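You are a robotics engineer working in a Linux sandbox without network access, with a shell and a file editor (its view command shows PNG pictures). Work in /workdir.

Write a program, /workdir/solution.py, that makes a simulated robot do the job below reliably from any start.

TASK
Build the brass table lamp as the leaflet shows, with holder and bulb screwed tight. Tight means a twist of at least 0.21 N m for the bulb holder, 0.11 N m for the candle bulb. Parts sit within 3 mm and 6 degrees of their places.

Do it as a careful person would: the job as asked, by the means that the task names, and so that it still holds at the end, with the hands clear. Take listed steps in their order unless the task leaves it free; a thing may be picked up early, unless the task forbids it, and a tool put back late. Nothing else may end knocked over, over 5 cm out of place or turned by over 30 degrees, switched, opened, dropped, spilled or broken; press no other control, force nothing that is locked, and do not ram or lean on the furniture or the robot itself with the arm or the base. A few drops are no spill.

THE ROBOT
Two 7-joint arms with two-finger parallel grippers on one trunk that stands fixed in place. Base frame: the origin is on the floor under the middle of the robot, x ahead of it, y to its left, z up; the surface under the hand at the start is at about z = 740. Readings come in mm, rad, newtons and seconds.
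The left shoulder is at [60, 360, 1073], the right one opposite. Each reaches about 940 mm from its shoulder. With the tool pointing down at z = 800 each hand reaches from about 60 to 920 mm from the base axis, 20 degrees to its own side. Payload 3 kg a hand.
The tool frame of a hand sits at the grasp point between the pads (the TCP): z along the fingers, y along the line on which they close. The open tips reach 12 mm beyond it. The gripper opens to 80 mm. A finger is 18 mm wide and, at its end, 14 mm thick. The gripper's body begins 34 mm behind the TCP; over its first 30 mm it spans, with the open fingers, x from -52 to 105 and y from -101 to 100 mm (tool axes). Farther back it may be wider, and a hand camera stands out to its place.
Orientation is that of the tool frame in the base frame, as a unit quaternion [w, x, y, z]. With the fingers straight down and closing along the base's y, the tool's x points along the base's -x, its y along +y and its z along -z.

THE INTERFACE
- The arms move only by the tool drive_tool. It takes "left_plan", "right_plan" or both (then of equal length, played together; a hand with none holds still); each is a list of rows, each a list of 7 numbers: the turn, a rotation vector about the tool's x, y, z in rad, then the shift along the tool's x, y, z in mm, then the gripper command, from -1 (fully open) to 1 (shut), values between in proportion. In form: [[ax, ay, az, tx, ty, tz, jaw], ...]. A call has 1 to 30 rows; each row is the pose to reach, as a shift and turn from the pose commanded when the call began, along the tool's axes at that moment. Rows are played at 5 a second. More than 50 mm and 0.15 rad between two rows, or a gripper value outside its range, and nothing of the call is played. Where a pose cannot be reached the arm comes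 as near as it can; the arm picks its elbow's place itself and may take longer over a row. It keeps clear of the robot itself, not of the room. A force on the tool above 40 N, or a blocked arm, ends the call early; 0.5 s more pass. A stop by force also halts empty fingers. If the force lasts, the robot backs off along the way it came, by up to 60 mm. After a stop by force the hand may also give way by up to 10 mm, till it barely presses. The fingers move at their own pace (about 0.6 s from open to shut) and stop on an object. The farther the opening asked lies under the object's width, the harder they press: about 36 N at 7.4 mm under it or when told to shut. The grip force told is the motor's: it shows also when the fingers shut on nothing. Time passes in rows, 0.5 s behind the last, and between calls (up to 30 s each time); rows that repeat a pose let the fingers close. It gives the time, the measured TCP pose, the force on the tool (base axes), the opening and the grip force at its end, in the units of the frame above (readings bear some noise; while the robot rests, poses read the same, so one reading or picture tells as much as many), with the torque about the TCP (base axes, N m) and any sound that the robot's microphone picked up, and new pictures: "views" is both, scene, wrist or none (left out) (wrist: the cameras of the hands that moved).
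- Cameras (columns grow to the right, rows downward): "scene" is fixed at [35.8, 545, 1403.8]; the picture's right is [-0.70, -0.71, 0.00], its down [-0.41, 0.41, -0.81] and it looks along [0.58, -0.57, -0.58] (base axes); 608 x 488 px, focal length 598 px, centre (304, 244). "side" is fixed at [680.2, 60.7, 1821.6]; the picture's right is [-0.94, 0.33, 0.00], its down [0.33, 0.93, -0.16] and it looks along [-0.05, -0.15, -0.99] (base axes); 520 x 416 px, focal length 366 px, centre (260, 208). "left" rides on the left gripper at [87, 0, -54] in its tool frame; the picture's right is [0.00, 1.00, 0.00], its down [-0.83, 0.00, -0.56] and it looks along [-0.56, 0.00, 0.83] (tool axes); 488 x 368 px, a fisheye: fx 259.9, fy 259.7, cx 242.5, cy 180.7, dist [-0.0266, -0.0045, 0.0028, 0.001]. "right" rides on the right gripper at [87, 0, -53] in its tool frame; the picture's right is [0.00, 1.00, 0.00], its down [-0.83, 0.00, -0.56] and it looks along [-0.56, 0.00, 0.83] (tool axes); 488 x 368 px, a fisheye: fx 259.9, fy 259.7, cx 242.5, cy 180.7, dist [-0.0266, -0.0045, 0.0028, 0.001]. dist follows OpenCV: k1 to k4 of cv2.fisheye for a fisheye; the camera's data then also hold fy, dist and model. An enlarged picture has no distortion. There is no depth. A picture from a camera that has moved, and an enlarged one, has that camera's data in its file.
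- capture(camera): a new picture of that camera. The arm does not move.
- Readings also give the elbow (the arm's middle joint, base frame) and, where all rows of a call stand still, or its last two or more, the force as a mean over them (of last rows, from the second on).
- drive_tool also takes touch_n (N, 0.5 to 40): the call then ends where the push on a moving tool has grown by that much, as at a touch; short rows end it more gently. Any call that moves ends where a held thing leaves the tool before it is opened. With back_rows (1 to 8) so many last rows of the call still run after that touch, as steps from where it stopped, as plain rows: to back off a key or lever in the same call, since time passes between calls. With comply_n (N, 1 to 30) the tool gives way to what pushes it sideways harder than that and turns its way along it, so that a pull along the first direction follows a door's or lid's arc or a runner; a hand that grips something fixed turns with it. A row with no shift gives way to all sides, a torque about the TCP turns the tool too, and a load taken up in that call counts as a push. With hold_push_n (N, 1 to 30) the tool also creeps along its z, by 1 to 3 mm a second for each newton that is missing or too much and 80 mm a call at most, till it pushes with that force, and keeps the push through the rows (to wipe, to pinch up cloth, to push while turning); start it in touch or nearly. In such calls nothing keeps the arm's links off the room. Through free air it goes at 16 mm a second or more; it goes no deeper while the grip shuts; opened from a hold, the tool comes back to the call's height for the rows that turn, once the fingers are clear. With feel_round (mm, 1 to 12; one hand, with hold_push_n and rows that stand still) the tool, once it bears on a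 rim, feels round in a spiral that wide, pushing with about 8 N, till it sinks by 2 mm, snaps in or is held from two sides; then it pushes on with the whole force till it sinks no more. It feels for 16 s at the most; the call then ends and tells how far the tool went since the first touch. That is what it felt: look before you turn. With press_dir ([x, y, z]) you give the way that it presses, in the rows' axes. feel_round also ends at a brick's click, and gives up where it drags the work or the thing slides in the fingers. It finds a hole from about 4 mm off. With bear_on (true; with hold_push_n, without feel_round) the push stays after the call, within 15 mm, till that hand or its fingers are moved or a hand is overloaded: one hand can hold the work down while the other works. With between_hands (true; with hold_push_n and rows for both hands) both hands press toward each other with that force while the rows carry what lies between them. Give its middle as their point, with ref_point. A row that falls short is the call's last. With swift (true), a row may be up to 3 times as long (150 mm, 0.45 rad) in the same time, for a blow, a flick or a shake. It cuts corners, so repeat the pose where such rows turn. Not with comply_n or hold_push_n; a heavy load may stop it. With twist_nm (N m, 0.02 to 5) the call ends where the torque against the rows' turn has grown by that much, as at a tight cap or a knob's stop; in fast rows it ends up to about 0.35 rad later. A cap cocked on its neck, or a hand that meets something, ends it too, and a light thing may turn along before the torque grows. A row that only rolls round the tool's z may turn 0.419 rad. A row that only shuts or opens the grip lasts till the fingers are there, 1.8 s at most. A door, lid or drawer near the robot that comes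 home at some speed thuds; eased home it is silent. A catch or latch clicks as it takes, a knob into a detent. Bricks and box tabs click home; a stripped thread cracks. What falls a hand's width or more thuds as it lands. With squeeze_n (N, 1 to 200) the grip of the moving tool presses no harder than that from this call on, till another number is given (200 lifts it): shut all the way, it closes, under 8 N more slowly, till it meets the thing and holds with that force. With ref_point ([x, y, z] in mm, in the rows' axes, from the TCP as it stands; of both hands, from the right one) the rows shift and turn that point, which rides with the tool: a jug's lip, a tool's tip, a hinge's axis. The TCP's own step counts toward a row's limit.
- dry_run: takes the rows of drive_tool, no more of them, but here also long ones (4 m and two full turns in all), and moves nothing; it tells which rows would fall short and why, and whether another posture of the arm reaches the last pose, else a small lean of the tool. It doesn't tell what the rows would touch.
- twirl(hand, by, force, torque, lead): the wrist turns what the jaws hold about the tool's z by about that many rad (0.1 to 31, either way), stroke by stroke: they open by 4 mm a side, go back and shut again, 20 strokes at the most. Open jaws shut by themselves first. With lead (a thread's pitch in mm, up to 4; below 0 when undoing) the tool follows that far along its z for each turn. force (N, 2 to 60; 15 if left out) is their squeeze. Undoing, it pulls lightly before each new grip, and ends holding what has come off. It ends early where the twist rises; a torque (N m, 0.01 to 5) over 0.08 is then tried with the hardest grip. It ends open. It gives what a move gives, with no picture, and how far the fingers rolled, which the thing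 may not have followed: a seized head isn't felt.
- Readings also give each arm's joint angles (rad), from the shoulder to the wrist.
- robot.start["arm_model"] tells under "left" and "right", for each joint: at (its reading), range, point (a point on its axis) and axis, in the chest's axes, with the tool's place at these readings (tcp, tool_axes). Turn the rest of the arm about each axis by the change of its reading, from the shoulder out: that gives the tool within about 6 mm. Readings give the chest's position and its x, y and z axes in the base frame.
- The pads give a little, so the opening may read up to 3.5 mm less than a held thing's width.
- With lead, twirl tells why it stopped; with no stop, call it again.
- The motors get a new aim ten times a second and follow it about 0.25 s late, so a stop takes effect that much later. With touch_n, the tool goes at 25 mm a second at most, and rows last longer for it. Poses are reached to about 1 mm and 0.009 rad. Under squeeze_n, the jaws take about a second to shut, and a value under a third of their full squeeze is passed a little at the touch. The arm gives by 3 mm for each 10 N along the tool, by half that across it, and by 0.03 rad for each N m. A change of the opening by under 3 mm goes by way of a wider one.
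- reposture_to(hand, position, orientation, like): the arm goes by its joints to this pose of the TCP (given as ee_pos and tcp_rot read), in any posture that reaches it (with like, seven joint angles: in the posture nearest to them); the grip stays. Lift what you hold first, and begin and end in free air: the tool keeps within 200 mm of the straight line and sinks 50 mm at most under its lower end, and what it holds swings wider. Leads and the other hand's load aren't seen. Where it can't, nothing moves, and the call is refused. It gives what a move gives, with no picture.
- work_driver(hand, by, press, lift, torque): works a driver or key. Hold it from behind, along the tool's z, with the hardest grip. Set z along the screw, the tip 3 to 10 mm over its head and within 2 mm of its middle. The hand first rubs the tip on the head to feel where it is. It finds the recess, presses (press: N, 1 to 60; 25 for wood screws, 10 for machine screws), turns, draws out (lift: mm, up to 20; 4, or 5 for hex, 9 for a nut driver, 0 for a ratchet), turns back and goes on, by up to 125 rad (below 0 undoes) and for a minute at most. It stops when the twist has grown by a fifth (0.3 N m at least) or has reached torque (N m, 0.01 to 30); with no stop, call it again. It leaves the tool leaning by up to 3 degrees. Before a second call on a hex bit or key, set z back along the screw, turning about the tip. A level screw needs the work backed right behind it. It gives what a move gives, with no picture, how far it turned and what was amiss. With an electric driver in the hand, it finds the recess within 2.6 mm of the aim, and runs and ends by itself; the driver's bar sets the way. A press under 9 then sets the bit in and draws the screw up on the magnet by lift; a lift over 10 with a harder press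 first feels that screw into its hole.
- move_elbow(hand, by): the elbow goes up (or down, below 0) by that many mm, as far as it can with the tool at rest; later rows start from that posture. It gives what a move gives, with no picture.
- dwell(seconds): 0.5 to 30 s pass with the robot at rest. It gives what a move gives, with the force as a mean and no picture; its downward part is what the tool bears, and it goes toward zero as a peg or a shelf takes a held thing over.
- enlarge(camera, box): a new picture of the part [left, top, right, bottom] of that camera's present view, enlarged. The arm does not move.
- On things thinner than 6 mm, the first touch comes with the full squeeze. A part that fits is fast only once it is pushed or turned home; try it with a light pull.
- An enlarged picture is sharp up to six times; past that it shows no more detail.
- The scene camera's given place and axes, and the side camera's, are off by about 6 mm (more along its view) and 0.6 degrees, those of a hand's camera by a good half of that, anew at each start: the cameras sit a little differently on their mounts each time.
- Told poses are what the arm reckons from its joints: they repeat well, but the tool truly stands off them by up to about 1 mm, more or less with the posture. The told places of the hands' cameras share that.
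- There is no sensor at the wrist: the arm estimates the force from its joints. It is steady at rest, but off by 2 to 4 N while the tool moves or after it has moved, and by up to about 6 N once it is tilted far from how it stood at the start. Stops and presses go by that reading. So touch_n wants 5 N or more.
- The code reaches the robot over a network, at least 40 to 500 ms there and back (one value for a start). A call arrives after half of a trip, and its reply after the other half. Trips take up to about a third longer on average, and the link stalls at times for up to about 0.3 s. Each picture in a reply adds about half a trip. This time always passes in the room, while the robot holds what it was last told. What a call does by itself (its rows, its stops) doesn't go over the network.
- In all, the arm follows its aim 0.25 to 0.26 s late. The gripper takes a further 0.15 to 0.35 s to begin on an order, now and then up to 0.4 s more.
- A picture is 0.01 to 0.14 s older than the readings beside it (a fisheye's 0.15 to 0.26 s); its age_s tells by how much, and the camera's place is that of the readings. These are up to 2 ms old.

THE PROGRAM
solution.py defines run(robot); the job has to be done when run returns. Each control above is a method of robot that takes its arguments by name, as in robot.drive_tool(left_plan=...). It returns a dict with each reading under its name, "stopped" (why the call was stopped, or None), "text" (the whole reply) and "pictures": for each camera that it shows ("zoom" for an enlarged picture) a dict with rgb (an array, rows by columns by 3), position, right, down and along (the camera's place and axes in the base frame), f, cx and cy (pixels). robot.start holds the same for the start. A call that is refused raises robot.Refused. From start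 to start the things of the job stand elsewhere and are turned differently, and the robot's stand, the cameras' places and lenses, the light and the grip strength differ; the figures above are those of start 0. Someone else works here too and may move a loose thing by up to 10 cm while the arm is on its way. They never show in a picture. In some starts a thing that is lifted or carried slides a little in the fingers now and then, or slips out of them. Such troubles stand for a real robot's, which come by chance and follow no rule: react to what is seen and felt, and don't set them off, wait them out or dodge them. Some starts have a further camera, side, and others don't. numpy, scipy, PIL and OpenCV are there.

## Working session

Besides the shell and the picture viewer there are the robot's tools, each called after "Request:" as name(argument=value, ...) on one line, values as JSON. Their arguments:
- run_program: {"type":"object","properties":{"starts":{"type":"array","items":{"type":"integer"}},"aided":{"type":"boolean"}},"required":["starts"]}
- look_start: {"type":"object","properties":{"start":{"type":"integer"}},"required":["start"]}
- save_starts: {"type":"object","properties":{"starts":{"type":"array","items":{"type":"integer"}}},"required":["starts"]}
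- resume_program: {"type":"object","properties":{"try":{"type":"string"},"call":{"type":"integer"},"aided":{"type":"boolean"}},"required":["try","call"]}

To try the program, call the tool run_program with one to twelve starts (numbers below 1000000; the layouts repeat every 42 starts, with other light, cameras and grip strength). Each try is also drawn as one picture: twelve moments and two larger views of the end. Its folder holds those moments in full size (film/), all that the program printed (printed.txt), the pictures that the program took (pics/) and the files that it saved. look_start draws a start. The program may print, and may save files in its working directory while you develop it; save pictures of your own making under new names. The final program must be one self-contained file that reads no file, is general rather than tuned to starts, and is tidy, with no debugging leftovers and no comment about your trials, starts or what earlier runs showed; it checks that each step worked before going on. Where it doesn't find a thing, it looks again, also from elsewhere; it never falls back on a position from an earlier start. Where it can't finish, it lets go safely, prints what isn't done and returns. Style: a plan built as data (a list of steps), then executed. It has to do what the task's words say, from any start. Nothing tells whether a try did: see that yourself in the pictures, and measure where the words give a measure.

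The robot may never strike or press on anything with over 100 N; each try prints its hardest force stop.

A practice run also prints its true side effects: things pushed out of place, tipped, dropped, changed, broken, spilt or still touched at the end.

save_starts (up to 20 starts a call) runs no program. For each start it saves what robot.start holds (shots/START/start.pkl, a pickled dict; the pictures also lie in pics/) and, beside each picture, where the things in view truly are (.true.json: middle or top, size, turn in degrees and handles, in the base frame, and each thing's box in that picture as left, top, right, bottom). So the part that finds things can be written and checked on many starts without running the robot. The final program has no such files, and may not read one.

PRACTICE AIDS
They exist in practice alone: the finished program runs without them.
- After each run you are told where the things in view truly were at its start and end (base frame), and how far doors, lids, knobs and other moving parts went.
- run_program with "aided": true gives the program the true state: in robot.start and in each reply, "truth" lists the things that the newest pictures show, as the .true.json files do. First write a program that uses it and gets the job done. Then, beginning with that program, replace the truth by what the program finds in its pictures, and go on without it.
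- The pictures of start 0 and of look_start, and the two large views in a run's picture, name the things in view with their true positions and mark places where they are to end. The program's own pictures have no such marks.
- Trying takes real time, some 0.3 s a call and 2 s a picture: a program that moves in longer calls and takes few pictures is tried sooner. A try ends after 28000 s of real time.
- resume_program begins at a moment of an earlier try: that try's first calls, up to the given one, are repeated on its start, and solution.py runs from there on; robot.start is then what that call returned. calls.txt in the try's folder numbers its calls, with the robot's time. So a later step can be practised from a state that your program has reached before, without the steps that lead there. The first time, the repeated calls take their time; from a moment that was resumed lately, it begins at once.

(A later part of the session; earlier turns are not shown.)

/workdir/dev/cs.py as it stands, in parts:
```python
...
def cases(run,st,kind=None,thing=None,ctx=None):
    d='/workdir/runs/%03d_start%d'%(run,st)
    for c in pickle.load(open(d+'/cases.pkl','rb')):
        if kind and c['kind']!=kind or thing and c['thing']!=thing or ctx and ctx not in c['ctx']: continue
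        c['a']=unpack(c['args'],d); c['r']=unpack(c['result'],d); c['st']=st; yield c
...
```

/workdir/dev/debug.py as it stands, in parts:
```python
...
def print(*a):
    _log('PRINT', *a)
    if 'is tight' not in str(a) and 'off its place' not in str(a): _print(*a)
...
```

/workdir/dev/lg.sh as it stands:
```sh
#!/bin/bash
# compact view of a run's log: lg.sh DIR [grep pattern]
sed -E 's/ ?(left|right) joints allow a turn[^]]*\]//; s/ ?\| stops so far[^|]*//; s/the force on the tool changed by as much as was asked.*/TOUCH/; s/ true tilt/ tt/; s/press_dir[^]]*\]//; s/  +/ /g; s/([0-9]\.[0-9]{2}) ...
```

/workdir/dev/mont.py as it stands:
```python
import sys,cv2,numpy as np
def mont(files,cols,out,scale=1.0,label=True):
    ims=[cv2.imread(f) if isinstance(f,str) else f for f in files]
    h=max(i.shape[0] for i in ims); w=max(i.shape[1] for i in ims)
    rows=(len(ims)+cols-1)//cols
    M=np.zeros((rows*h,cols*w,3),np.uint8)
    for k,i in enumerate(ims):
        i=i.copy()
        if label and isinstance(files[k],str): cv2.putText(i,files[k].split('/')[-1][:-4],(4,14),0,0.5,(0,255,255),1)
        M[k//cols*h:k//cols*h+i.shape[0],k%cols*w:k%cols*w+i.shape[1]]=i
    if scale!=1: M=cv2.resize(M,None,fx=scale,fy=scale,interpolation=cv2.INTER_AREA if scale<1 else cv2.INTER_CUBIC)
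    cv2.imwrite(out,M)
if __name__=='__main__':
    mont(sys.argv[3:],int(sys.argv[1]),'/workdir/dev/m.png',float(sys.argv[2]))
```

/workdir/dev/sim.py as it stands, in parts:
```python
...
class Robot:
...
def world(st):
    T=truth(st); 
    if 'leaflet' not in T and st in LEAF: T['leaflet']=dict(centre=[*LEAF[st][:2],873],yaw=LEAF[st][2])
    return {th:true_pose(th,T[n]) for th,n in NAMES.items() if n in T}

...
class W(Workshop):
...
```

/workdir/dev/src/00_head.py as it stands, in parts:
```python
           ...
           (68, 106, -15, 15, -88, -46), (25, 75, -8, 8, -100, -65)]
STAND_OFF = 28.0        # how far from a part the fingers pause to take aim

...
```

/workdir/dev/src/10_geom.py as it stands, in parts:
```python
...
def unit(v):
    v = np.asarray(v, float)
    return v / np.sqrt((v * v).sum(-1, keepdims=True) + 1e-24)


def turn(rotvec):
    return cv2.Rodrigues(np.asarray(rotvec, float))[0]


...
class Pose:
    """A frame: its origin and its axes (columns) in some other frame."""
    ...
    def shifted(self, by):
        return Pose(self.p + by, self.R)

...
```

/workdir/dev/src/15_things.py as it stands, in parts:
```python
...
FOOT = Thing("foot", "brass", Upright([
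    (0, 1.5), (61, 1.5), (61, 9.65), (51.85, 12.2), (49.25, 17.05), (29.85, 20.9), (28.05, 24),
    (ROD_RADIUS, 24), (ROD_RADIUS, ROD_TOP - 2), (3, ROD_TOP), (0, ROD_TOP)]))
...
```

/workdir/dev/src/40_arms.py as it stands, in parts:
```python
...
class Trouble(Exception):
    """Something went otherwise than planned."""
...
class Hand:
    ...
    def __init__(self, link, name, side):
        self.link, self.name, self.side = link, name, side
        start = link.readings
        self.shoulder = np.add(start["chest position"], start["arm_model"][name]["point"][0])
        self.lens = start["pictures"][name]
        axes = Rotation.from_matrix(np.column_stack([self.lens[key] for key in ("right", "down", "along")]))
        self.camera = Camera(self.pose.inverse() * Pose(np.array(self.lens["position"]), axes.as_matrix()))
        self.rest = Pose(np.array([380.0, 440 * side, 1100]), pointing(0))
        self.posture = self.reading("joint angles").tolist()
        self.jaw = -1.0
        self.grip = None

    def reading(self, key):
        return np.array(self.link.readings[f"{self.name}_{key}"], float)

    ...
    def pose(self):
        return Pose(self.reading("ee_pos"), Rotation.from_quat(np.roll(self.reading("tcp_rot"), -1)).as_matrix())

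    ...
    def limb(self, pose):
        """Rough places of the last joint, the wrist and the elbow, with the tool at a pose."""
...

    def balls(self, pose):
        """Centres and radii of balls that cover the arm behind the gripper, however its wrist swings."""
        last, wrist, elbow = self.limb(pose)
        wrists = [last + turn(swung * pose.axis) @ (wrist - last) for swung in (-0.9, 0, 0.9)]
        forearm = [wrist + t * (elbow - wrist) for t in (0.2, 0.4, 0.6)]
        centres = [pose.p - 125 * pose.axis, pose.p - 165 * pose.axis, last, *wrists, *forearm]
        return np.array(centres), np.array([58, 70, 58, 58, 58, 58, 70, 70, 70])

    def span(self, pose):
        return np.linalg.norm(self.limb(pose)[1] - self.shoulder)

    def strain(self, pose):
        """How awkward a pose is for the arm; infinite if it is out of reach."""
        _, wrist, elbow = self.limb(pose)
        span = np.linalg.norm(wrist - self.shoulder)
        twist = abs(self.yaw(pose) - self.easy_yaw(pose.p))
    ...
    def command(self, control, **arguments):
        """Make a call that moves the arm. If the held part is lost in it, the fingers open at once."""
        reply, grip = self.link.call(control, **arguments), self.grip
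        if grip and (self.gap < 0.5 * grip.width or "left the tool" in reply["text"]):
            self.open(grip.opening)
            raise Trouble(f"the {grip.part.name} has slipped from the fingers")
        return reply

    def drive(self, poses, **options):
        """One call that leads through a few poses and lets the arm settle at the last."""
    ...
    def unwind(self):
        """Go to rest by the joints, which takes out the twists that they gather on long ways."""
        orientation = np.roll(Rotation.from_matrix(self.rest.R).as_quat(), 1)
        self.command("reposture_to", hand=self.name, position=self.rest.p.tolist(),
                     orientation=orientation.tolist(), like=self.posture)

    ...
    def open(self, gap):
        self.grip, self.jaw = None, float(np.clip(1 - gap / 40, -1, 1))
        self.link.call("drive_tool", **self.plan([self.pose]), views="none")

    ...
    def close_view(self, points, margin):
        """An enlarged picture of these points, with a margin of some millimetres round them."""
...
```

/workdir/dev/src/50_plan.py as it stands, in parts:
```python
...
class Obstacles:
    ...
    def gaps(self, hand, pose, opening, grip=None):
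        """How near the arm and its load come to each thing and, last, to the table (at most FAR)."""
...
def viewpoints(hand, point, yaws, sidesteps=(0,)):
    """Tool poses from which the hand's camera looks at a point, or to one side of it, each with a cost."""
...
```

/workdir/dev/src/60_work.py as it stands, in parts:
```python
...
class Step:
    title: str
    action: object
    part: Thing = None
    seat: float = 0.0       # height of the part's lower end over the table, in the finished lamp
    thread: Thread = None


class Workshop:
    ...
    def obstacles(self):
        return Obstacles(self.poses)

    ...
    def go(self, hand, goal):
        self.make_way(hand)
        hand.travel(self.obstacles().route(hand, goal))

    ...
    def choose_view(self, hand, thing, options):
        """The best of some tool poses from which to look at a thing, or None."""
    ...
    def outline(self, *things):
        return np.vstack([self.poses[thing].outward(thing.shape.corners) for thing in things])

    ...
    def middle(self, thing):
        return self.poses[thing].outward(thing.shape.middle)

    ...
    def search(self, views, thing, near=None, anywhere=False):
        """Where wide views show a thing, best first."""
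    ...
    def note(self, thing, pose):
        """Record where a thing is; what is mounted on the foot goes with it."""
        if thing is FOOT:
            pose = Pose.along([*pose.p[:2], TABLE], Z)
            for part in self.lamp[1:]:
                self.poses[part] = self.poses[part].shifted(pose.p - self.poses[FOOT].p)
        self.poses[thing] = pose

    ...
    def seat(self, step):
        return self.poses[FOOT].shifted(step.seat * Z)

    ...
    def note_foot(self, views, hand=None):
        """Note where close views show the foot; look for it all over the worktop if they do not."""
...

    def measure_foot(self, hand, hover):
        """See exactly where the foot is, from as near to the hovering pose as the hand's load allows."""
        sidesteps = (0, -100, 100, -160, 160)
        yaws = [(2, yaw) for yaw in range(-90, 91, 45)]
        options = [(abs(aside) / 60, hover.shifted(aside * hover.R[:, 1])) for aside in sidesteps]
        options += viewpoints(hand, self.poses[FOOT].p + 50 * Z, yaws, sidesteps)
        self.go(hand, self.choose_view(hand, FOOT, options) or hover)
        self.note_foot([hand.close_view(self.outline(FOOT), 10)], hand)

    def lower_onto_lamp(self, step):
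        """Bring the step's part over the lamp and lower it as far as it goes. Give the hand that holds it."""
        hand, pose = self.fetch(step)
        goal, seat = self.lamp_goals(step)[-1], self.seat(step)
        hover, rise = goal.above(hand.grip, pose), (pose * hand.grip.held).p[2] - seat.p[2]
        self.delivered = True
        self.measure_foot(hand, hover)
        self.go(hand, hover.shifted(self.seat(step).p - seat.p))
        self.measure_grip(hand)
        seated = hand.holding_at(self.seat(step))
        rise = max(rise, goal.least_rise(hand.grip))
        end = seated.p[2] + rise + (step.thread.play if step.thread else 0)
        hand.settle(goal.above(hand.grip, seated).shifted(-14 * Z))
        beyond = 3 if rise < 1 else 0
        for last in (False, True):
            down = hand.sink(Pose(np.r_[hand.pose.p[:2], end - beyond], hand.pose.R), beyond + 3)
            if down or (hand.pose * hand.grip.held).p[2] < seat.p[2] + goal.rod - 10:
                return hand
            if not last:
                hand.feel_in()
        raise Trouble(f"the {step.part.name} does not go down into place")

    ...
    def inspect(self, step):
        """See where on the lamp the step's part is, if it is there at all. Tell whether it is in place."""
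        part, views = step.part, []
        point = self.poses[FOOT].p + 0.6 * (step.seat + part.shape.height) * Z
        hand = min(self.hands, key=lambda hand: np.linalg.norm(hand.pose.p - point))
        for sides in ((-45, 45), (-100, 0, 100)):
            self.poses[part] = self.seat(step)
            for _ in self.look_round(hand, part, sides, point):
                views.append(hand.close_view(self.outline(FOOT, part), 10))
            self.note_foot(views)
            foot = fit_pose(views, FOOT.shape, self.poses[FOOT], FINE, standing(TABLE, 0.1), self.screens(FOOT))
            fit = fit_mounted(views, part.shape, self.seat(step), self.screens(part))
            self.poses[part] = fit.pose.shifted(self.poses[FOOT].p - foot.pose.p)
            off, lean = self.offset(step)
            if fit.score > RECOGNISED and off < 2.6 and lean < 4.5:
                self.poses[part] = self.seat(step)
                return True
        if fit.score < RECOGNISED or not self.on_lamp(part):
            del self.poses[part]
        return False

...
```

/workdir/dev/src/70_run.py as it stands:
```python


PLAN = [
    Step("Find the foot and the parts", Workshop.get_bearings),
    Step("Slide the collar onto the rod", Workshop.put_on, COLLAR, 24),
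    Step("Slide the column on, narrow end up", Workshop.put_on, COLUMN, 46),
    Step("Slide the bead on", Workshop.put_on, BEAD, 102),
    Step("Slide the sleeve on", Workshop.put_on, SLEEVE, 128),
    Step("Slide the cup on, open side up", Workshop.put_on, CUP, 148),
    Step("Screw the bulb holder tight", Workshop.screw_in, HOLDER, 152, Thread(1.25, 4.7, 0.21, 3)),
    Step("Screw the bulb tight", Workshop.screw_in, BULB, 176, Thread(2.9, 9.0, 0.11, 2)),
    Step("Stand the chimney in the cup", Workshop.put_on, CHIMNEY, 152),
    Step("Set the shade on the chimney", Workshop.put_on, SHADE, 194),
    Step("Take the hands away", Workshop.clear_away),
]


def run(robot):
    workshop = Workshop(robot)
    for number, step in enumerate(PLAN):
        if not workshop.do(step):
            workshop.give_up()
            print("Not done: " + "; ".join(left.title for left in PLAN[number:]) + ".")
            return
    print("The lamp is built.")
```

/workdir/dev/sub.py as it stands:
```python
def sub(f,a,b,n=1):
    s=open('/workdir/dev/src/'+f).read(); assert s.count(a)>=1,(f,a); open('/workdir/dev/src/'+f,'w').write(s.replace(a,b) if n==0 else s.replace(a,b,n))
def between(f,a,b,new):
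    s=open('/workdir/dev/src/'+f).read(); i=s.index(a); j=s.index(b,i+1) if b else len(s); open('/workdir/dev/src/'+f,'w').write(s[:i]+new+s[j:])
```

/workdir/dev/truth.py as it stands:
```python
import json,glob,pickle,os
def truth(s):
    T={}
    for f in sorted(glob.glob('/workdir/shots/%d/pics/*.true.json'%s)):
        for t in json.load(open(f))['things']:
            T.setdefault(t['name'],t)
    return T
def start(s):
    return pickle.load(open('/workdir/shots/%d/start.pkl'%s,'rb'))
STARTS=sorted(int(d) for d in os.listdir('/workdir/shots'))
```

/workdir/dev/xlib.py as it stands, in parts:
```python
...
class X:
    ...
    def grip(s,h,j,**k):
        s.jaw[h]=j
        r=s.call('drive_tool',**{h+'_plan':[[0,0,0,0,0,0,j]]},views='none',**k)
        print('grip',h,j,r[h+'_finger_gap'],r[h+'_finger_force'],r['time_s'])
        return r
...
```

```bash
cd /workdir; sed -n '490,499p' runs/021_start41/calls.txt | cut -c1-150; cat > solution.py <<'E'
import numpy as np, json
def run(robot):
    s = robot.start
    print(np.degrees(s["right_joint angles"]).round(), s["right_elbow"], s["right_ee_pos"], s["right_tcp_rot"], s["left_ee_pos"], s["left_elbow"])
    for c in ("scene", "side", "left"):
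        try: robot.capture(camera=c)
        except robot.Refused as e: print(c, e)
E
for d in runs/019_start* runs/02[01]_start*; do dev/lg.sh $d '.' 175 | python3 -c "
import sys,re,numpy as np
step=None;ctx=None;o={}
for l in sys.stdin:
    m=re.search(r' do (.*)',l)
    if m: step=m.group(1)
    m=re.search(r' (measure_foot|inspect|measure_grip|confirm|grasp) ',l)
    if m: ctx=m.group(1)
    m=re.search(r'(fit_pose|fit_held).* (foot|shade) at.*err \[([^]]*)\]',l)
    if m and step: o[step.split()[0],ctx,m.group(2)]=np.array(m.group(3).split(),float)[:2]
k=[('Stand','inspect','foot'),('Set','measure_foot','foot'),('Set','measure_grip','shade'),('Set','inspect','foot')]
if all(x in o for x in k): print('$d'[5:],*np.concatenate([o[x] for x in k]))"; done > dev/a.out; python3 - <<'E'
import numpy as np
L=[l.split() for l in open('/workdir/dev/a.out')]; A=np.array([l[1:] for l in L],float)
for l,a in zip(L,A): print(l[0].ljust(12),a)
r=lambda v:(np.sqrt((v**2).sum(1).mean()).round(2),np.linalg.norm(v,axis=1).max().round(1))
print('inspect foot',r(A[:,:2]),'measure_foot',r(A[:,2:4]),'held',r(A[:,4:6]))
for w in (0,.3,.5,.7,1): print(w,r(w*A[:,:2]+(1-w)*A[:,2:4]-A[:,4:6]))
E
```

```text
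490 1120.8 s dry_run
491 1122.3 s drive_tool
492 1127.7 s drive_tool
493 1128.0 s enlarge
494 1129.8 s drive_tool
495 1132.1 s drive_tool
496 1133.6 s drive_tool
497 1135.0 s drive_tool
498 1137.1 s drive_tool
499 1142.4 s drive_tool
019_start0   [ 0.5  0.   1.5  1.4  0.3 -0.1  0.8 -0.3]
019_start2   [-0.8  0.1 -0.5  0.  -0.5  0.1 -0.4  0.4]
019_start25  [ 0.  -0.1 -0.2  0.6 -0.3 -0.1 -0.2 -0.1]
019_start3   [ 0.1  0.2 -1.  -0.7 -0.5  0.2 -0.2  0.2]
019_start32  [ 0.6  0.1  0.1  0.1  0.2 -0.2  0.3  0.3]
019_start4   [-0.  -0.2 -0.7 -0.7  0.4 -0.   0.2 -0.6]
019_start9   [-0.9 -0.6 -0.6  0.6 -0.3 -0.7 -0.8 -0.8]
020_start12  [-0.7  0.9 -0.8  1.  -0.4  0.7 -0.6  1.1]
020_start13  [ 0.4  0.3  0.   2.2 -0.5  0.6 -0.3  2.3]
020_start15  [-0.2 -0.2  0.1  1.1  0.9  0.2  0.5  1.2]
020_start18  [-0.   0.4 -0.9  0.5 -0.7 -0.1  0.1  0.8]
020_start19  [ 0.6 -0.1  0.5  1.  -0.4 -0.2  0.1  0.4]
020_start2   [-1.   0.1 -1.2 -0.8 -0.5 -0.  -0.3  0.2]
020_start22  [-0.4  0.6 -0.5  0.7  0.2  0.4 -0.2  0.3]
020_start36  [-0.3 -1.2  0.1 -1.4  0.2  0.3 -0.4 -1. ]
021_start11  [-0.   0.3 -0.3 -0.   0.2 -0.1 -0.1 -0. ]
021_start14  [-0.3 -0.  -0.7 -0.7  0.2  0.2 -0.4 -0.4]
021_start16  [-0.6 -0.  -0.4  0.7  0.1  0.2 -0.2  1.1]
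021_start20  [-0.2  0.2 -1.1  2.  -0.   0.5 -0.4  1.9]
021_start24  [ 0.4  0.4  0.1  0.5 -0.1  0.8  0.1  0.1]
021_start28  [-0.4 -0.3 -0.7 -1.1 -0.5 -0.2 -0.7 -0.6]
021_start39  [-0.3 -0.6  1.7 -2.9  0.8 -1.1  0.3 -1.6]
021_start41  [ 0.8 -0.7  0.3 -2.   0.2 -0.8  0.3 -1.3]
021_start5   [-0.4  0.7  1.5  0.6  0.6 -0.   0.9  0.1]
021_start7   [ 1.5  0.4  0.8 -0.5  0.3 -0.3  1.3  0.4]
inspect foot (np.float64(0.74), np.float64(1.6)) measure_foot (np.float64(1.42), np.float64(3.4)) held (np.float64(0.61), np.float64(1.4))
0 (np.float64(1.17), np.float64(2.0))
0.3 (np.float64(0.91), np.float64(1.7))
0.5 (np.float64(0.78), np.float64(1.6))
0.7 (np.float64(0.72), np.float64(1.6))
1 (np.float64(0.79), np.float64(1.6))
```

Request:
resume_program(try="021_start41", call=496)

```text
start 41: the program ran to its end; ended at 1135 s after 3 calls; force stops 0; side effects: lamp bulb is still touched; picture: runs/022_start41/film.png
truly, at the start (base frame, mm): lamp foot middle [648.0, 94.0, 821.0], turned 84.0 degrees; lamp collar middle [664.0, 444.0, 751.0], turned -13.0 degrees; fluted column middle [594.0, 413.0, 753.0], turned -172.0 degrees; china bead middle [718.0, 274.0, 763.0], turned 38.0 degrees; wooden sleeve middle [735.0, 418.0, 750.0], turned 31.0 degrees; brass cup middle [823.0, 141.0, 747.0], turned 109.0 degrees; glass chimney middle [854.0, 32.0, 796.0], turned 69.0 degrees; pleated shade middle [801.0, -257.0, 795.0], turned 12.0 degrees; bulb holder middle [481.0, -24.0, 760.0], turned -85.0 degrees; candle bulb middle [633.0, -254.0, 775.0], turned -146.0 degrees; peg board middle [676.0, 282.0, 751.0], turned -85.0 degrees
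truly, at the end (base frame, mm): lamp foot middle [648.0, 94.0, 821.0], turned 84.0 degrees; lamp collar middle [648.0, 94.0, 775.0], turned -38.0 degrees; fluted column middle [649.0, 94.0, 814.0], turned 147.0 degrees; china bead middle [648.0, 94.0, 855.0], turned 27.0 degrees; wooden sleeve middle [648.0, 95.0, 878.0], turned 5.0 degrees; brass cup middle [648.0, 95.0, 896.0], turned 67.0 degrees; glass chimney middle [854.0, 32.0, 796.0], turned 69.0 degrees; pleated shade middle [801.0, -257.0, 795.0], turned 12.0 degrees; bulb holder middle [648.0, 95.0, 912.0], turned -87.0 degrees; candle bulb middle [648.0, 95.0, 951.0], turned -127.0 degrees; leaflet middle [1007.0, 140.0, 873.0], turned -90.0 degrees; parts board middle [743.0, -130.0, 754.0], turned -88.0 degrees; peg board middle [676.0, 282.0, 751.0], turned -85.0 degrees
[ 33.  76. -15.  42.  23.  34. -13.] [346.1, -202.0, 1074.1] [854.5, 32.0, 842.2] [0.251, -0.25, 0.933, 0.07] [379.8, 439.8, 1100.5] [-83.0, 328.3, 1365.0]
```

```bash
cd /workdir; ls runs/022_start41/pics; cd dev; python3 mont.py 2 1.3 ../runs/022_start41/pics/*scene.png ../runs/022_start41/pics/*side.png ../runs/022_start41/pics/*left.png 2>&1 | tail -1; python3 - <<'E'
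from dv import *
S=start(41); A=S['arm_model']['right']
def fk(q):
    pts=[np.array(p,float) for p in A['point']]; ax=[np.array(a,float) for a in A['axis']]; tcp=np.array(A['tcp'],float)
    for i in range(7):
        R=turn(ax[i]*(q[i]-A['at'][i])); o=pts[i].copy()
        for k in range(i+1,7): pts[k]=o+R@(pts[k]-o); ax[k]=R@ax[k]
        tcp=o+R@(tcp-o)
    c=np.array(S['chest position'])
    return [p+c for p in pts],ax,tcp+c
P,ax,t=fk(np.radians([33,76,-15,42,23,34,-13]))
for p,a in zip(P,ax): print(p,a)
print(t)
E
```

```text
552_scene.json
552_scene.png
553_side.json
553_side.png
554_left.json
554_left.png
[  60.  -359.9 1073. ] [0. 0. 1.]
[  60.  -359.9 1073. ] [-0.54  0.84  0.  ]
[ 317.15 -192.91 1149.41] [0.81 0.53 0.24]
[ 344.91 -200.3  1072.19] [-0.47  0.84 -0.25]
[687.99 -37.84 971.29] [ 0.83  0.33 -0.45]
[687.99 -37.84 971.29] [-0.32  0.94  0.1 ]
[808.51   8.82 921.27] [ 0.43  0.24 -0.87]
[851.82  33.19 834.49]
```

View /workdir/dev/m.png

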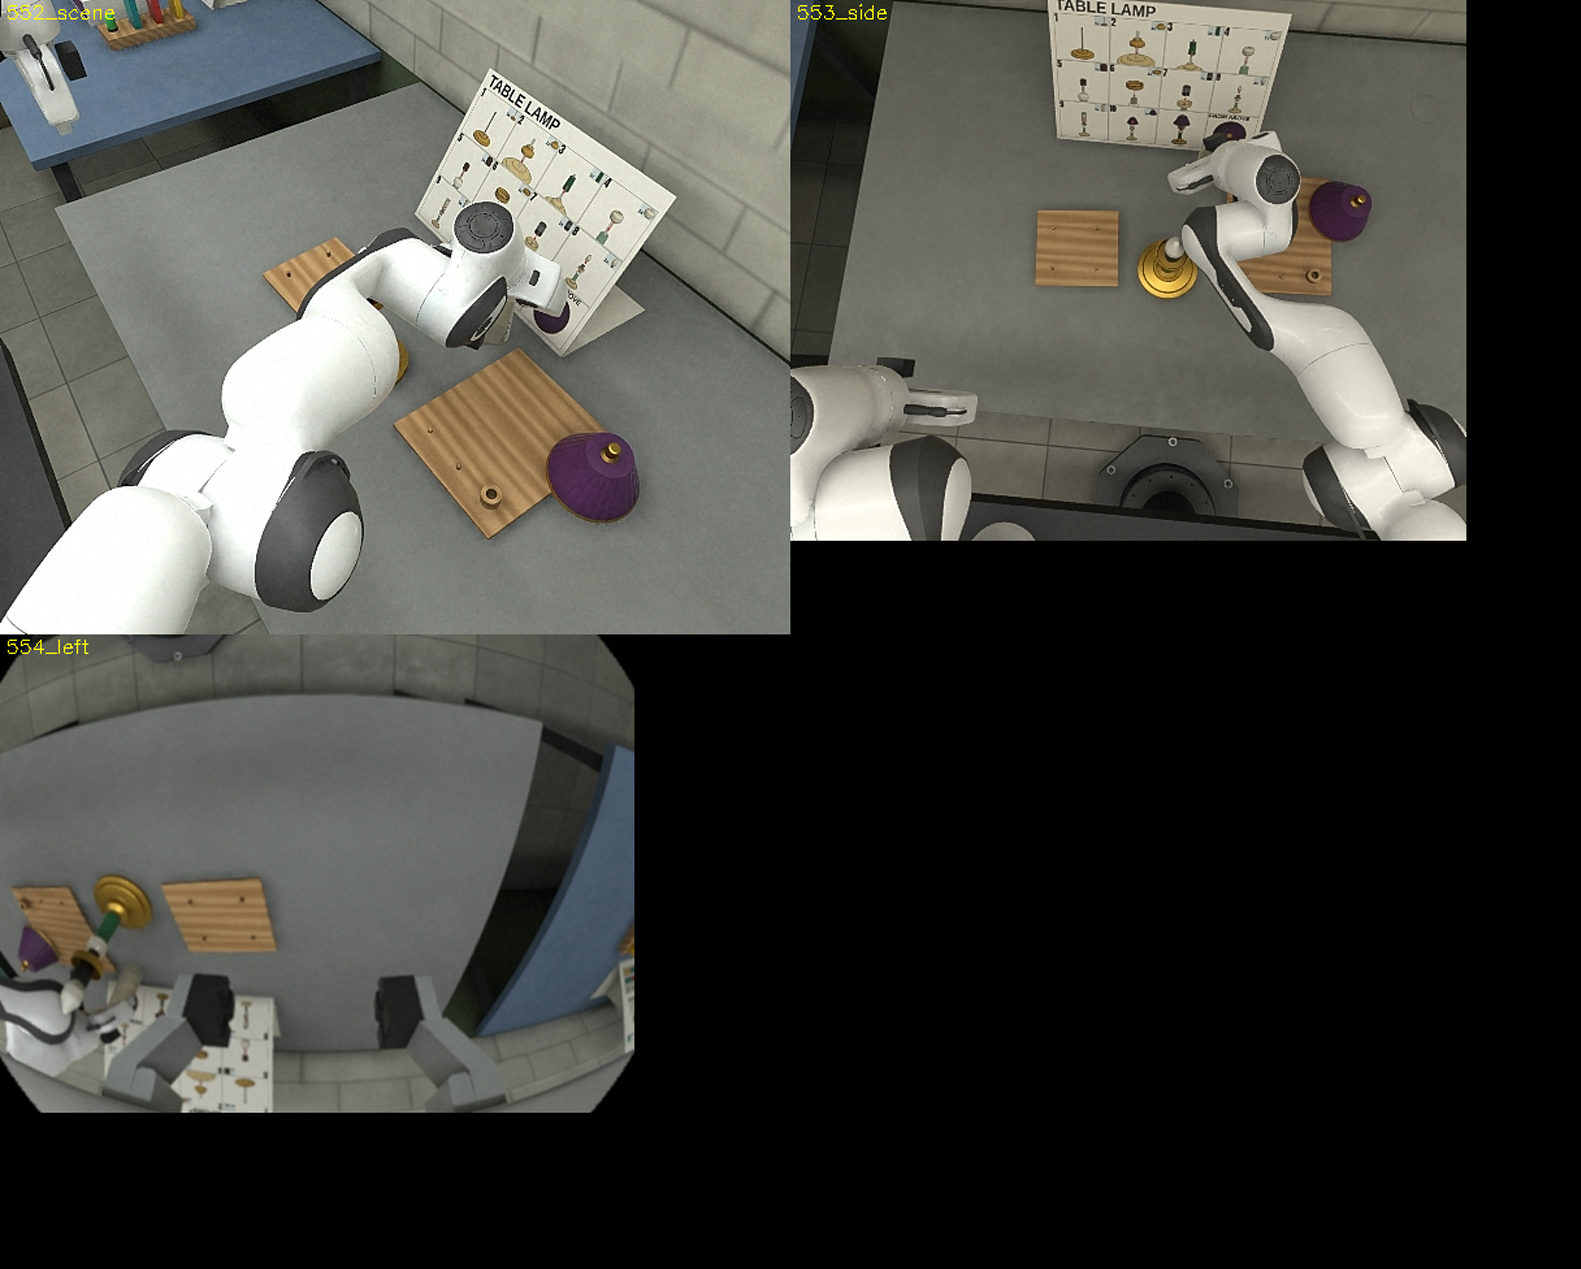

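```bash
cd /workdir/dev; cat > t34.py <<'E'
from dv import *
def fk(S,h,q):
    A=S['arm_model'][h]
    pts=[np.array(p,float) for p in A['point']]; ax=[np.array(a,float) for a in A['axis']]; tcp=np.array(A['tcp'],float)
    for i in range(7):
        R=turn(ax[i]*(q[i]-A['at'][i])); o=pts[i].copy()
        for k in range(i+1,7): pts[k]=o+R@(pts[k]-o); ax[k]=R@ax[k]
        tcp=o+R@(tcp-o)
    c=np.array(S['chest position'])
    return [p+c for p in pts],ax,tcp+c
def over(path,arms,k=2.2):
    d=json.load(open(path+'.json')); im=cv2.resize(cv2.imread(path+'.png'),None,fx=k,fy=k,interpolation=cv2.INTER_CUBIC)
    R=np.array([d['right'],d['down'],d['along']])
    for P,ax,t in arms:
        w,e=P[4],P[3]; f=unit(e-w)
        for c,r,col in [(w,58,(0,255,0)),(w+80*ax[5],55,(0,0,255)),(w+75*ax[5]-90*ax[4],48,(0,0,255)),(w+35*ax[5]-180*ax[4],65,(0,0,255)),(w-260*ax[4],70,(255,0,0))]:
            q=R@(c-d['position']); cv2.circle(im,(int(k*(d['cx']+d['f']*q[0]/q[2])),int(k*(d['cy']+d['f']*q[1]/q[2]))),int(k*d['f']*r/q[2]),col,1,cv2.LINE_AA)
    return im
S=start(41); a=over('/workdir/runs/022_start41/pics/553_side',[fk(S,'right',np.radians([33,76,-15,42,23,34,-13]))])
S=start(0); arms=[fk(S,h,S[h+'_joint angles']) for h in('left','right')]; print(arms[0][1][5],arms[1][1][5])
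b=over('/workdir/start0/pics/000_side',arms)
cv2.imwrite('m.png',np.hstack([a[100:900,450:1144],b[116:916][:800] if b.shape[0]>=916 else b[-800:]]))
E
python3 t34.py
```

```text
[ 0.35  0.94 -0.  ] [-0.2   0.98 -0.  ]
```

View /workdir/dev/m.png

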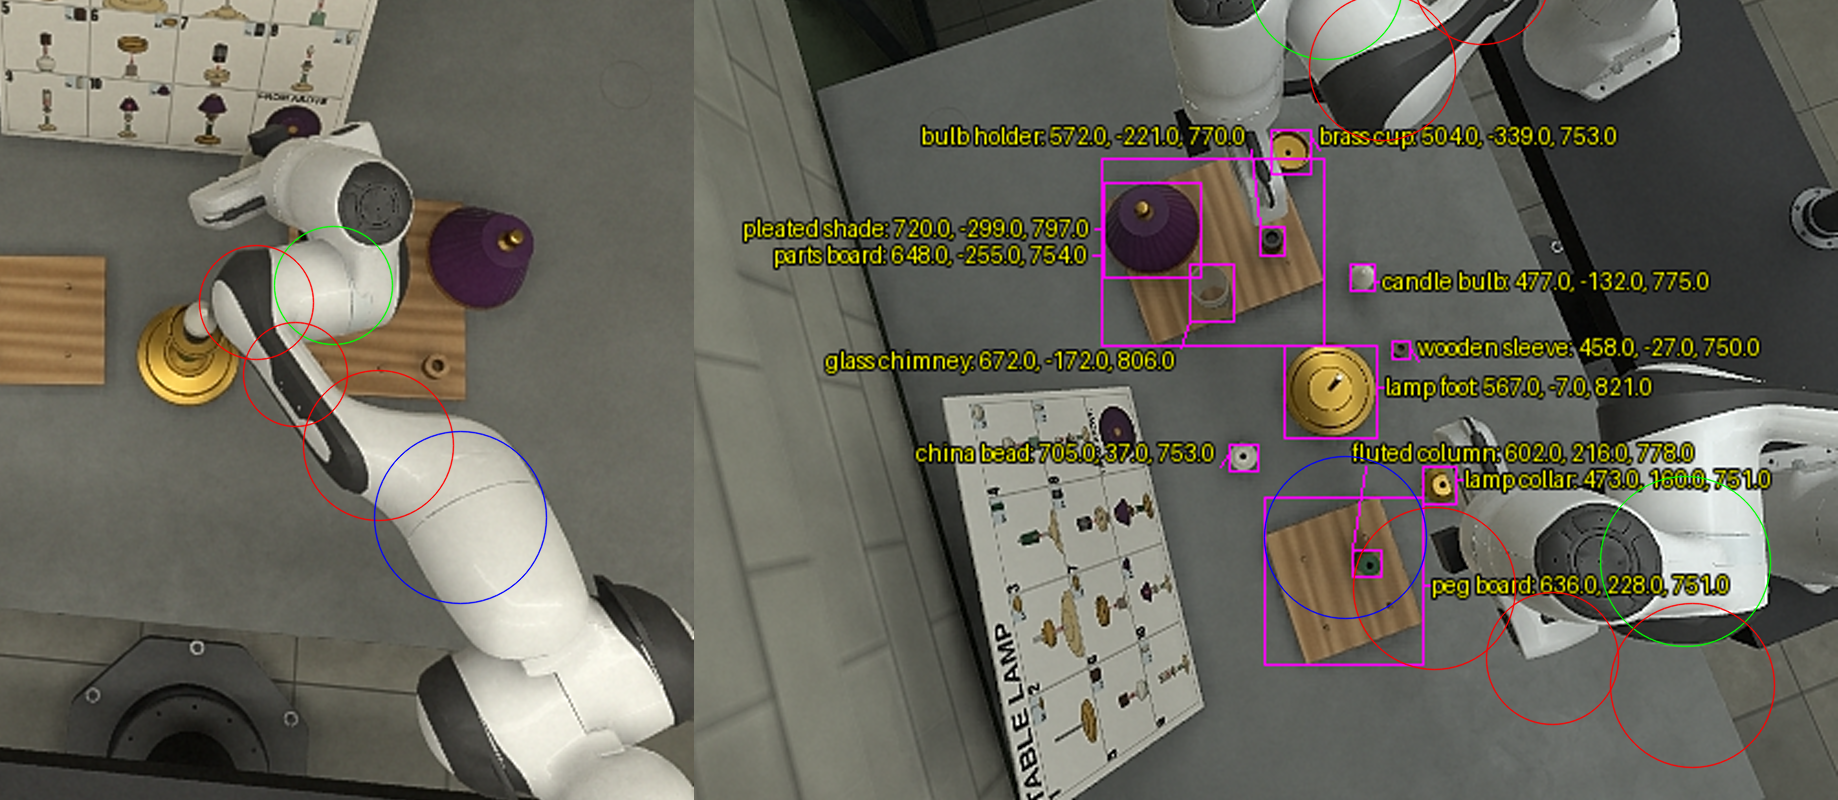

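```bash
cd /workdir; for d in runs/019_start* runs/02[01]_start*; do dev/lg.sh $d '.' 175 | python3 -c "
import sys,re,numpy as np
ctx=None;prev=None;cur=None
for l in sys.stdin:
    m=re.search(r' (measure_foot|inspect|measure_grip|confirm|grasp|put_down|calibrate) ',l)
    if m: ctx=m.group(1)
    if ctx=='put_down': cur=None
    m=re.search(r'(fit_pose|fit_held).*score (\S+) (.*) at.*err \[([^]]*)\]',l)
    if not m: continue
    e=np.array(m.group(4).split(),float)[:2]
    if m.group(3)=='foot' and ctx in('inspect','calibrate'): prev=e
    if m.group(3)=='foot' and ctx=='measure_foot': cur=e
    if m.group(1)=='fit_held' and cur is not None and prev is not None and abs(np.r_[prev,cur,e]).max()<5: print(m.group(3).split()[-1],*prev,*cur,*e); cur=None
"; done > dev/a.out; python3 - <<'E'
import numpy as np
L=[l.split() for l in open('/workdir/dev/a.out')]
for n in 'collar column bead sleeve cup holder bulb chimney shade'.split():
    A=np.array([l[1:] for l in L if l[0]==n],float)
    r=lambda v:'%.2f/%.1f'%(np.sqrt((v**2).sum(1).mean()),np.linalg.norm(v,axis=1).max())
    print(n.ljust(8),len(A),'prev',r(A[:,:2]),'cur',r(A[:,2:4]),'held',r(A[:,4:6]),'|',*[r(w*A[:,:2]+(1-w)*A[:,2:4]-A[:,4:6]) for w in (0,.3,.5,.7,1)])
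E
```

```text
collar   33 prev 0.64/1.3 cur 0.72/1.1 held 0.57/1.1 | 0.62/1.1 0.58/1.1 0.58/1.1 0.59/1.1 0.64/1.3
column   33 prev 0.69/1.3 cur 0.86/1.7 held 0.79/1.7 | 0.81/1.4 0.77/1.3 0.78/1.6 0.81/1.9 0.91/2.4
bead     31 prev 0.74/1.5 cur 0.73/1.4 held 0.91/1.8 | 0.95/1.8 0.95/1.8 0.98/1.9 1.02/1.9 1.10/2.0
sleeve   31 prev 0.67/1.2 cur 0.89/2.2 held 0.93/2.7 | 0.72/1.3 0.74/1.3 0.80/1.8 0.88/2.3 1.03/3.0
cup      31 prev 0.72/1.6 cur 0.93/2.0 held 0.81/1.5 | 0.73/1.3 0.70/1.5 0.73/1.6 0.79/1.7 0.93/2.0
holder   30 prev 0.83/1.8 cur 0.85/1.7 held 0.83/2.5 | 0.73/1.3 0.69/1.3 0.70/1.2 0.74/1.3 0.85/1.7
bulb     27 prev 0.88/1.9 cur 0.90/2.2 held 0.66/1.1 | 0.76/1.7 0.72/1.7 0.73/1.7 0.74/1.7 0.80/1.7
chimney  25 prev 0.98/1.9 cur 0.93/2.0 held 0.67/1.3 | 1.06/3.1 1.01/2.7 1.01/2.4 1.06/2.5 1.18/2.6
shade    25 prev 0.74/1.6 cur 1.42/3.4 held 0.61/1.4 | 1.17/2.0 0.90/1.7 0.78/1.6 0.72/1.6 0.79/1.6
```

```bash
cd /workdir/dev; python3 - <<'E'
from sub import *
between('40_arms.py','    def balls(self','    def span(self','''    def balls(self, pose):
        """Centres and radii of balls that cover the arm behind the gripper, however its wrist swings.

        The forearm joins the wrist by a plate on the side toward the robot's middle.
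        """
        last, wrist, elbow = self.limb(pose)
        inward = self.side * unit(np.cross(pose.axis, last - wrist))
        balls = [(pose.p - 125 * pose.axis, 58), (pose.p - 165 * pose.axis, 70), (last, 58)]
        balls += [(last + turn(swung * pose.axis) @ (wrist + aside * inward - last), 58)
                  for swung in (-0.8, 0, 0.8) for aside in (0, 78)]
        balls += [(wrist + t * (elbow - wrist) + aside * inward, 70)
                  for t, aside in ((0.2, 0), (0.25, 60), (0.45, 25), (0.65, 0))]
        return tuple(map(np.array, zip(*balls)))

''')
sub('40_arms.py','''        self.posture = self.reading("joint angles").tolist()
''','')
sub('40_arms.py','like=self.posture)','like=np.radians(REST_POSTURE).tolist())')
sub('00_head.py','STAND_OFF = 28.0 ','REST_POSTURE = (-13, -41, 0, 152, 0, 69, -13)       # joint angles in degrees, with the elbow up\nSTAND_OFF = 28.0 ')
sub('40_arms.py','''            raise Trouble(f"the {grip.part.name} has slipped from the fingers")
''','''            raise Trouble(f"the {grip.part.name} has slipped from the fingers")
        if "leant on" in reply["text"]:
            raise Trouble(f"the {self.name} arm has touched something")
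''')
between('60_work.py','    def measure_foot','    def lower_onto_lamp','''    def measure_foot(self, hand, hover):
        """See where the foot is now, from as near to the hovering pose as the hand's load allows.

        If it seems to have stayed where it was, the new sight and the earlier ones count alike.
        """
        known, sidesteps = self.poses[FOOT], (0, -100, 100, -160, 160)
        yaws = [(2, yaw) for yaw in range(-90, 91, 45)]
        options = [(abs(aside) / 60, hover.shifted(aside * hover.R[:, 1])) for aside in sidesteps]
        options += viewpoints(hand, known.p + 50 * Z, yaws, sidesteps)
        self.go(hand, self.choose_view(hand, FOOT, options) or hover)
        self.note_foot([hand.close_view(self.outline(FOOT), 10)], hand)
        moved = self.poses[FOOT].p - known.p
        if np.linalg.norm(moved) < 3.5:
            self.note(FOOT, known.shifted(moved / 2))

''')
sub('60_work.py','''    thread: Thread = None
''','''    thread: Thread = None
    leeway: float = 2.6     # how far off its place the part may seem to be
''')
sub('60_work.py','off < 2.6 and','off < step.leeway and')
sub('70_run.py','SHADE, 194),','SHADE, 194, leeway=1.9),')
E
python3 - <<'E'
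from sim import *
R=Robot(41); w=W(R); w.poses=world(41); h=w.hands[1]
for st in PLAN[1:8]: w.poses[st.part]=w.seat(st)
ob=w.obstacles(); p=Pose(np.array([854.5,32,842.2]),Rotation.from_quat([-.25,.933,.07,.251]).as_matrix())
print(h.limb(p)); print({t.name:round(g,1) for t,g in zip(ob.things,ob.gaps(h,p,64)) if g<20})
E
grep -hE "fit_mounted.*(bead|sleeve|chimney).*true tilt 1[0-9][0-9]" ../runs/0*/log.txt | wc -l; for d in ../runs/0{19,20,21}_start*; do grep -E "identify.*(bead|sleeve|chimney).*true tilt ([4-9][0-9]|1[0-9][0-9])" $d/log.txt | sed -E 's/.*score \S+ (\S+) .*/\1/' | sort -u | while read p; do echo "$d $p $(grep "fit_mounted.* $p " $d/log.txt | tail -1 | sed 's/.*true//')"; done; done
export OMP_NUM_THREADS=1; (python3 sim.py as $(seq 0 2 41) > a.out 2>&1 &) ; timeout 540 python3 sim.py as $(seq 1 2 41) > b.out 2>&1; sleep 20; sort -n a.out b.out | sed -E 's/ rise3[0-9]//' | grep -E "/|\(|-" | cut -c1-220
```

```text
(array([ 764.87,  -20.97, 1021.11]), array([694.19, -49.62, 977.22]), array([ 353.34, -216.43, 1078.68]))
{'bulb': np.float64(3.1), 'chimney': np.float64(6.7)}
4
../runs/019_start16 bead  tilt 0
../runs/019_start18 chimney 
../runs/019_start36 chimney 
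../runs/019_start9 sleeve  tilt 0
../runs/020_start15 chimney  tilt 180
../runs/020_start16 bead 
../runs/020_start18 chimney  tilt 180
../runs/020_start22 chimney  tilt 180
../runs/020_start36 chimney  tilt 180
../runs/021_start11 sleeve  tilt 0
../runs/021_start16 bead  tilt 0
../runs/021_start20 bead  tilt 0
0 collar/6s column bead sleeve cup holder bulb himney shade sim 460 cpu 28
1 collar/8s column bead sleeve cup holder bulb himney shade sim 476 cpu 29
2 collar column/l22/f70/8s rise15 bead sleeve/l20/f20/6s cup - holder/l20/f70 holder bulb himney shade sim 516 cpu 43
3 collar/10s column bead/l20/f20 sleeve cup holder bulb himney shade sim 477 cpu 24
4 collar column/l22/f70/15s/X bead sleeve cup holder/X bulb himney shade sim 497 cpu 35
5 collar/7s column/l30/f30 bead sleeve cup holder bulb himney shade/l10/f10/g3 sim 476 cpu 24
6 collar/9s column/l22/f70 bead sleeve cup holder bulb himney shade sim 481 cpu 27
7 collar/10s column bead sleeve cup (2 views) holder/X bulb himney shade sim 475 cpu 26
8 collar column/l10/f10 bead sleeve cup holder bulb himney shade sim 456 cpu 18
9 collar/11s column bead sleeve/l10/f90/g2/10s cup holder bulb himney/l10/f10 shade sim 473 cpu 35
10 collar/10s column bead/l10/f10 sleeve cup holder bulb himney shade sim 467 cpu 25
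11 collar/7s column bead sleeve/l30/f60 cup holder bulb himney shade sim 487 cpu 26
12 collar column/l10/f10 bead sleeve cup -/14s holder/l20/f20 holder bulb himney shade sim 501 cpu 40
13 collar/7s column bead sleeve cup holder bulb himney shade sim 454 cpu 20
14 collar/10s column bead sleeve cup holder bulb himney/l20/f20 shade sim 467 cpu 24
15 collar/6s column bead sleeve cup holder bulb himney/l30/f60 shade sim 486 cpu 29
16 collar/6s column bead/l34/f60/7s/X sleeve cup holder bulb himney shade sim 483 cpu 28
18 collar/l10/f10/g2/15s column bead sleeve cup holder bulb himney/l31/f60 shade sim 476 cpu 31
19 collar/7s column bead sleeve cup -/14s holder/l20/f20 holder bulb himney shade sim 486 cpu 39
20 collar/9s column/l22/f70/16s/X bead/l38/f50 sleeve cup holder bulb himney shade sim 497 cpu 41
21 collar/6s column bead sleeve cup holder bulb himney/l10/f10 shade sim 474 cpu 21
22 collar/6s column bead sleeve cup holder bulb himney/l30/f60 shade sim 481 cpu 25
23 collar/6s column bead sleeve cup holder bulb himney shade sim 487 cpu 19
24 collar/6s column/l20/f20 bead sleeve cup holder bulb himney shade sim 464 cpu 23
25 collar/11s column/l10/f90/9s bead sleeve cup holder bulb himney shade sim 498 cpu 34
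26 collar/11s column bead sleeve cup holder bulb himney shade sim 483 cpu 25
27 collar column bead sleeve cup holder bulb himney/l10/f10 shade sim 461 cpu 19
28 collar column bead sleeve (2 views) cup/X holder bulb himney shade sim 470 cpu 20
29 collar/10s column bead sleeve cup holder bulb himney shade sim 470 cpu 24
31 collar/10s column/l10/f10 bead sleeve/l10/f80/8s cup holder/X bulb himney shade sim 489 cpu 34
32 collar/10s column bead sleeve cup -/30s holder/l30/f30/14s holder bulb himney shade sim 491 cpu 70
33 collar/6s column/l10/f10 bead sleeve cup holder bulb himney shade sim 483 cpu 23
35 collar column bead sleeve cup holder bulb himney shade/l10/f10/g3 sim 481 cpu 21
37 collar/11s column bead sleeve cup holder bulb himney shade sim 472 cpu 27
39 collar/6s column bead sleeve cup/l10/f10 holder bulb himney/l20/f20 shade sim 472 cpu 22
```

```bash
cd /workdir/dev; cat cs.py | head -40; ls ../runs/007_start1 | grep -i chim; python3 - <<'E'
from cs import *
ims=[]
for run,st in (('020',15),('020',22),('020',36)):
    for c in cases(run,st,'identify','chimney')[:1]:
        print(c['truth'])
E
```

```text
# load the cases of a debug run
from dv import *
ALL={t.name:t for t in (FOOT,LEAFLET,PARTS_BOARD,PEG_BOARD)+PARTS}
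@functools.cache
def picmap(d):
    ns=[int(l.split()[0]) for l in open(d+'/calls.txt') if l.split()[-1] in('capture','enlarge')]
    fs=sorted((f for f in glob.glob(d+'/pics/*.png') if '/000_' not in f),key=lambda f:int(os.path.basename(f).split('_')[0]))
    assert len(ns)==len(fs),(len(ns),len(fs)); return dict(zip(ns,fs))
def unpack(x,d):
    k,v=x
    if k=='View':
        f=[picmap(d)[v['n']]]
        pic=dict(v['pic'],rgb=cv2.imread(f[0])[:,:,::-1].copy())
        w=View(pic,Camera(Pose(*v['mount']),v['grey']),Pose(*v['tool']),v['gap']); w.hand=v['hand']; w.n=v['n']; w.file=f[0]; return w
    if k=='Pose': return Pose(*v)
    if k=='Fit': return Fit(Pose(*v[:2]),v[2])
    if k=='Thing': return ALL[v]
    if k=='Shape': return ALL[v].shape
    if k=='List': return [unpack(y,d) for y in v]
    return v
def cases(run,st,kind=None,thing=None,ctx=None):
    d='/workdir/runs/%03d_start%d'%(run,st)
    for c in pickle.load(open(d+'/cases.pkl','rb')):
        if kind and c['kind']!=kind or thing and c['thing']!=thing or ctx and ctx not in c['ctx']: continue
        c['a']=unpack(c['args'],d); c['r']=unpack(c['result'],d); c['st']=st; yield c
def show(items,cols=4,size=300,name='m.png'):
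    """items: (view, shape, pose, text)"""
    ims=[]
    for v,sh,p,t in items:
        im=draw(v,[(sh,p)] if p is not None else []); im=cv2.resize(im,(size,size*im.shape[0]//im.shape[1]),interpolation=cv2.INTER_AREA)
        im=cv2.copyMakeBorder(im,0,size-im.shape[0],0,0,cv2.BORDER_CONSTANT); cv2.putText(im,str(t),(3,14),0,.45,(0,255,255),1); ims.append(im)
    while len(ims)%cols: ims.append(np.zeros_like(ims[0]))
    cv2.imwrite('/workdir/dev/'+name,np.vstack([np.hstack(ims[i:i+cols]) for i in range(0,len(ims),cols)]))
R19=(0,2,3,4,5,9,16,18,22,25,32,36)
chimney_own.json
chimney_own.png
chimney_side.json
chimney_side.png
chimney_under.json
chimney_under.pngTraceback (most recent call last):
  File "<stdin>", line 4, in <module>
TypeError: 'generator' object is not subscriptable
```

```bash
cd /workdir/dev; python3 - <<'E'
from cs import *
ims=[]
for run,st in ((20,15),(20,22),(20,36)):
    c=next(cases(run,st,'identify','chimney')); print(c['truth'], c['r'].pose.axis)
    ims.append(np.hstack([v.rgb[:,:,::-1] for v in c['a'][0]][:3]))
ims.append(np.hstack([cv2.resize(cv2.imread('../runs/007_start1/chimney_%s.png'%k),(488,488)) for k in('side','under','own')]))
im=np.vstack(ims).astype(float); cv2.imwrite('m.png',np.clip((im-40)*1.5,0,255).astype(np.uint8))
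E
```

```text
{'name': 'glass chimney', 'centre': [626.0, 31.0, 765.0], 'size': [50.0, 49.0, 112.0], 'yaw': 1.0, 'tilt': 90, 'foot_top_z': [736.0, 794.0]} [ 0.01 -1.   -0.  ]
{'name': 'glass chimney', 'centre': [758.0, -16.0, 765.0], 'size': [50.0, 49.0, 112.0], 'yaw': 170.0, 'tilt': 90, 'foot_top_z': [736.0, 794.0]} [0.17 0.99 0.  ]
{'name': 'glass chimney', 'centre': [848.0, -91.0, 764.0], 'size': [50.0, 49.0, 112.0], 'yaw': 175.0, 'tilt': 90, 'foot_top_z': [732.0, 797.0]} [ 0.08  1.   -0.  ]
```

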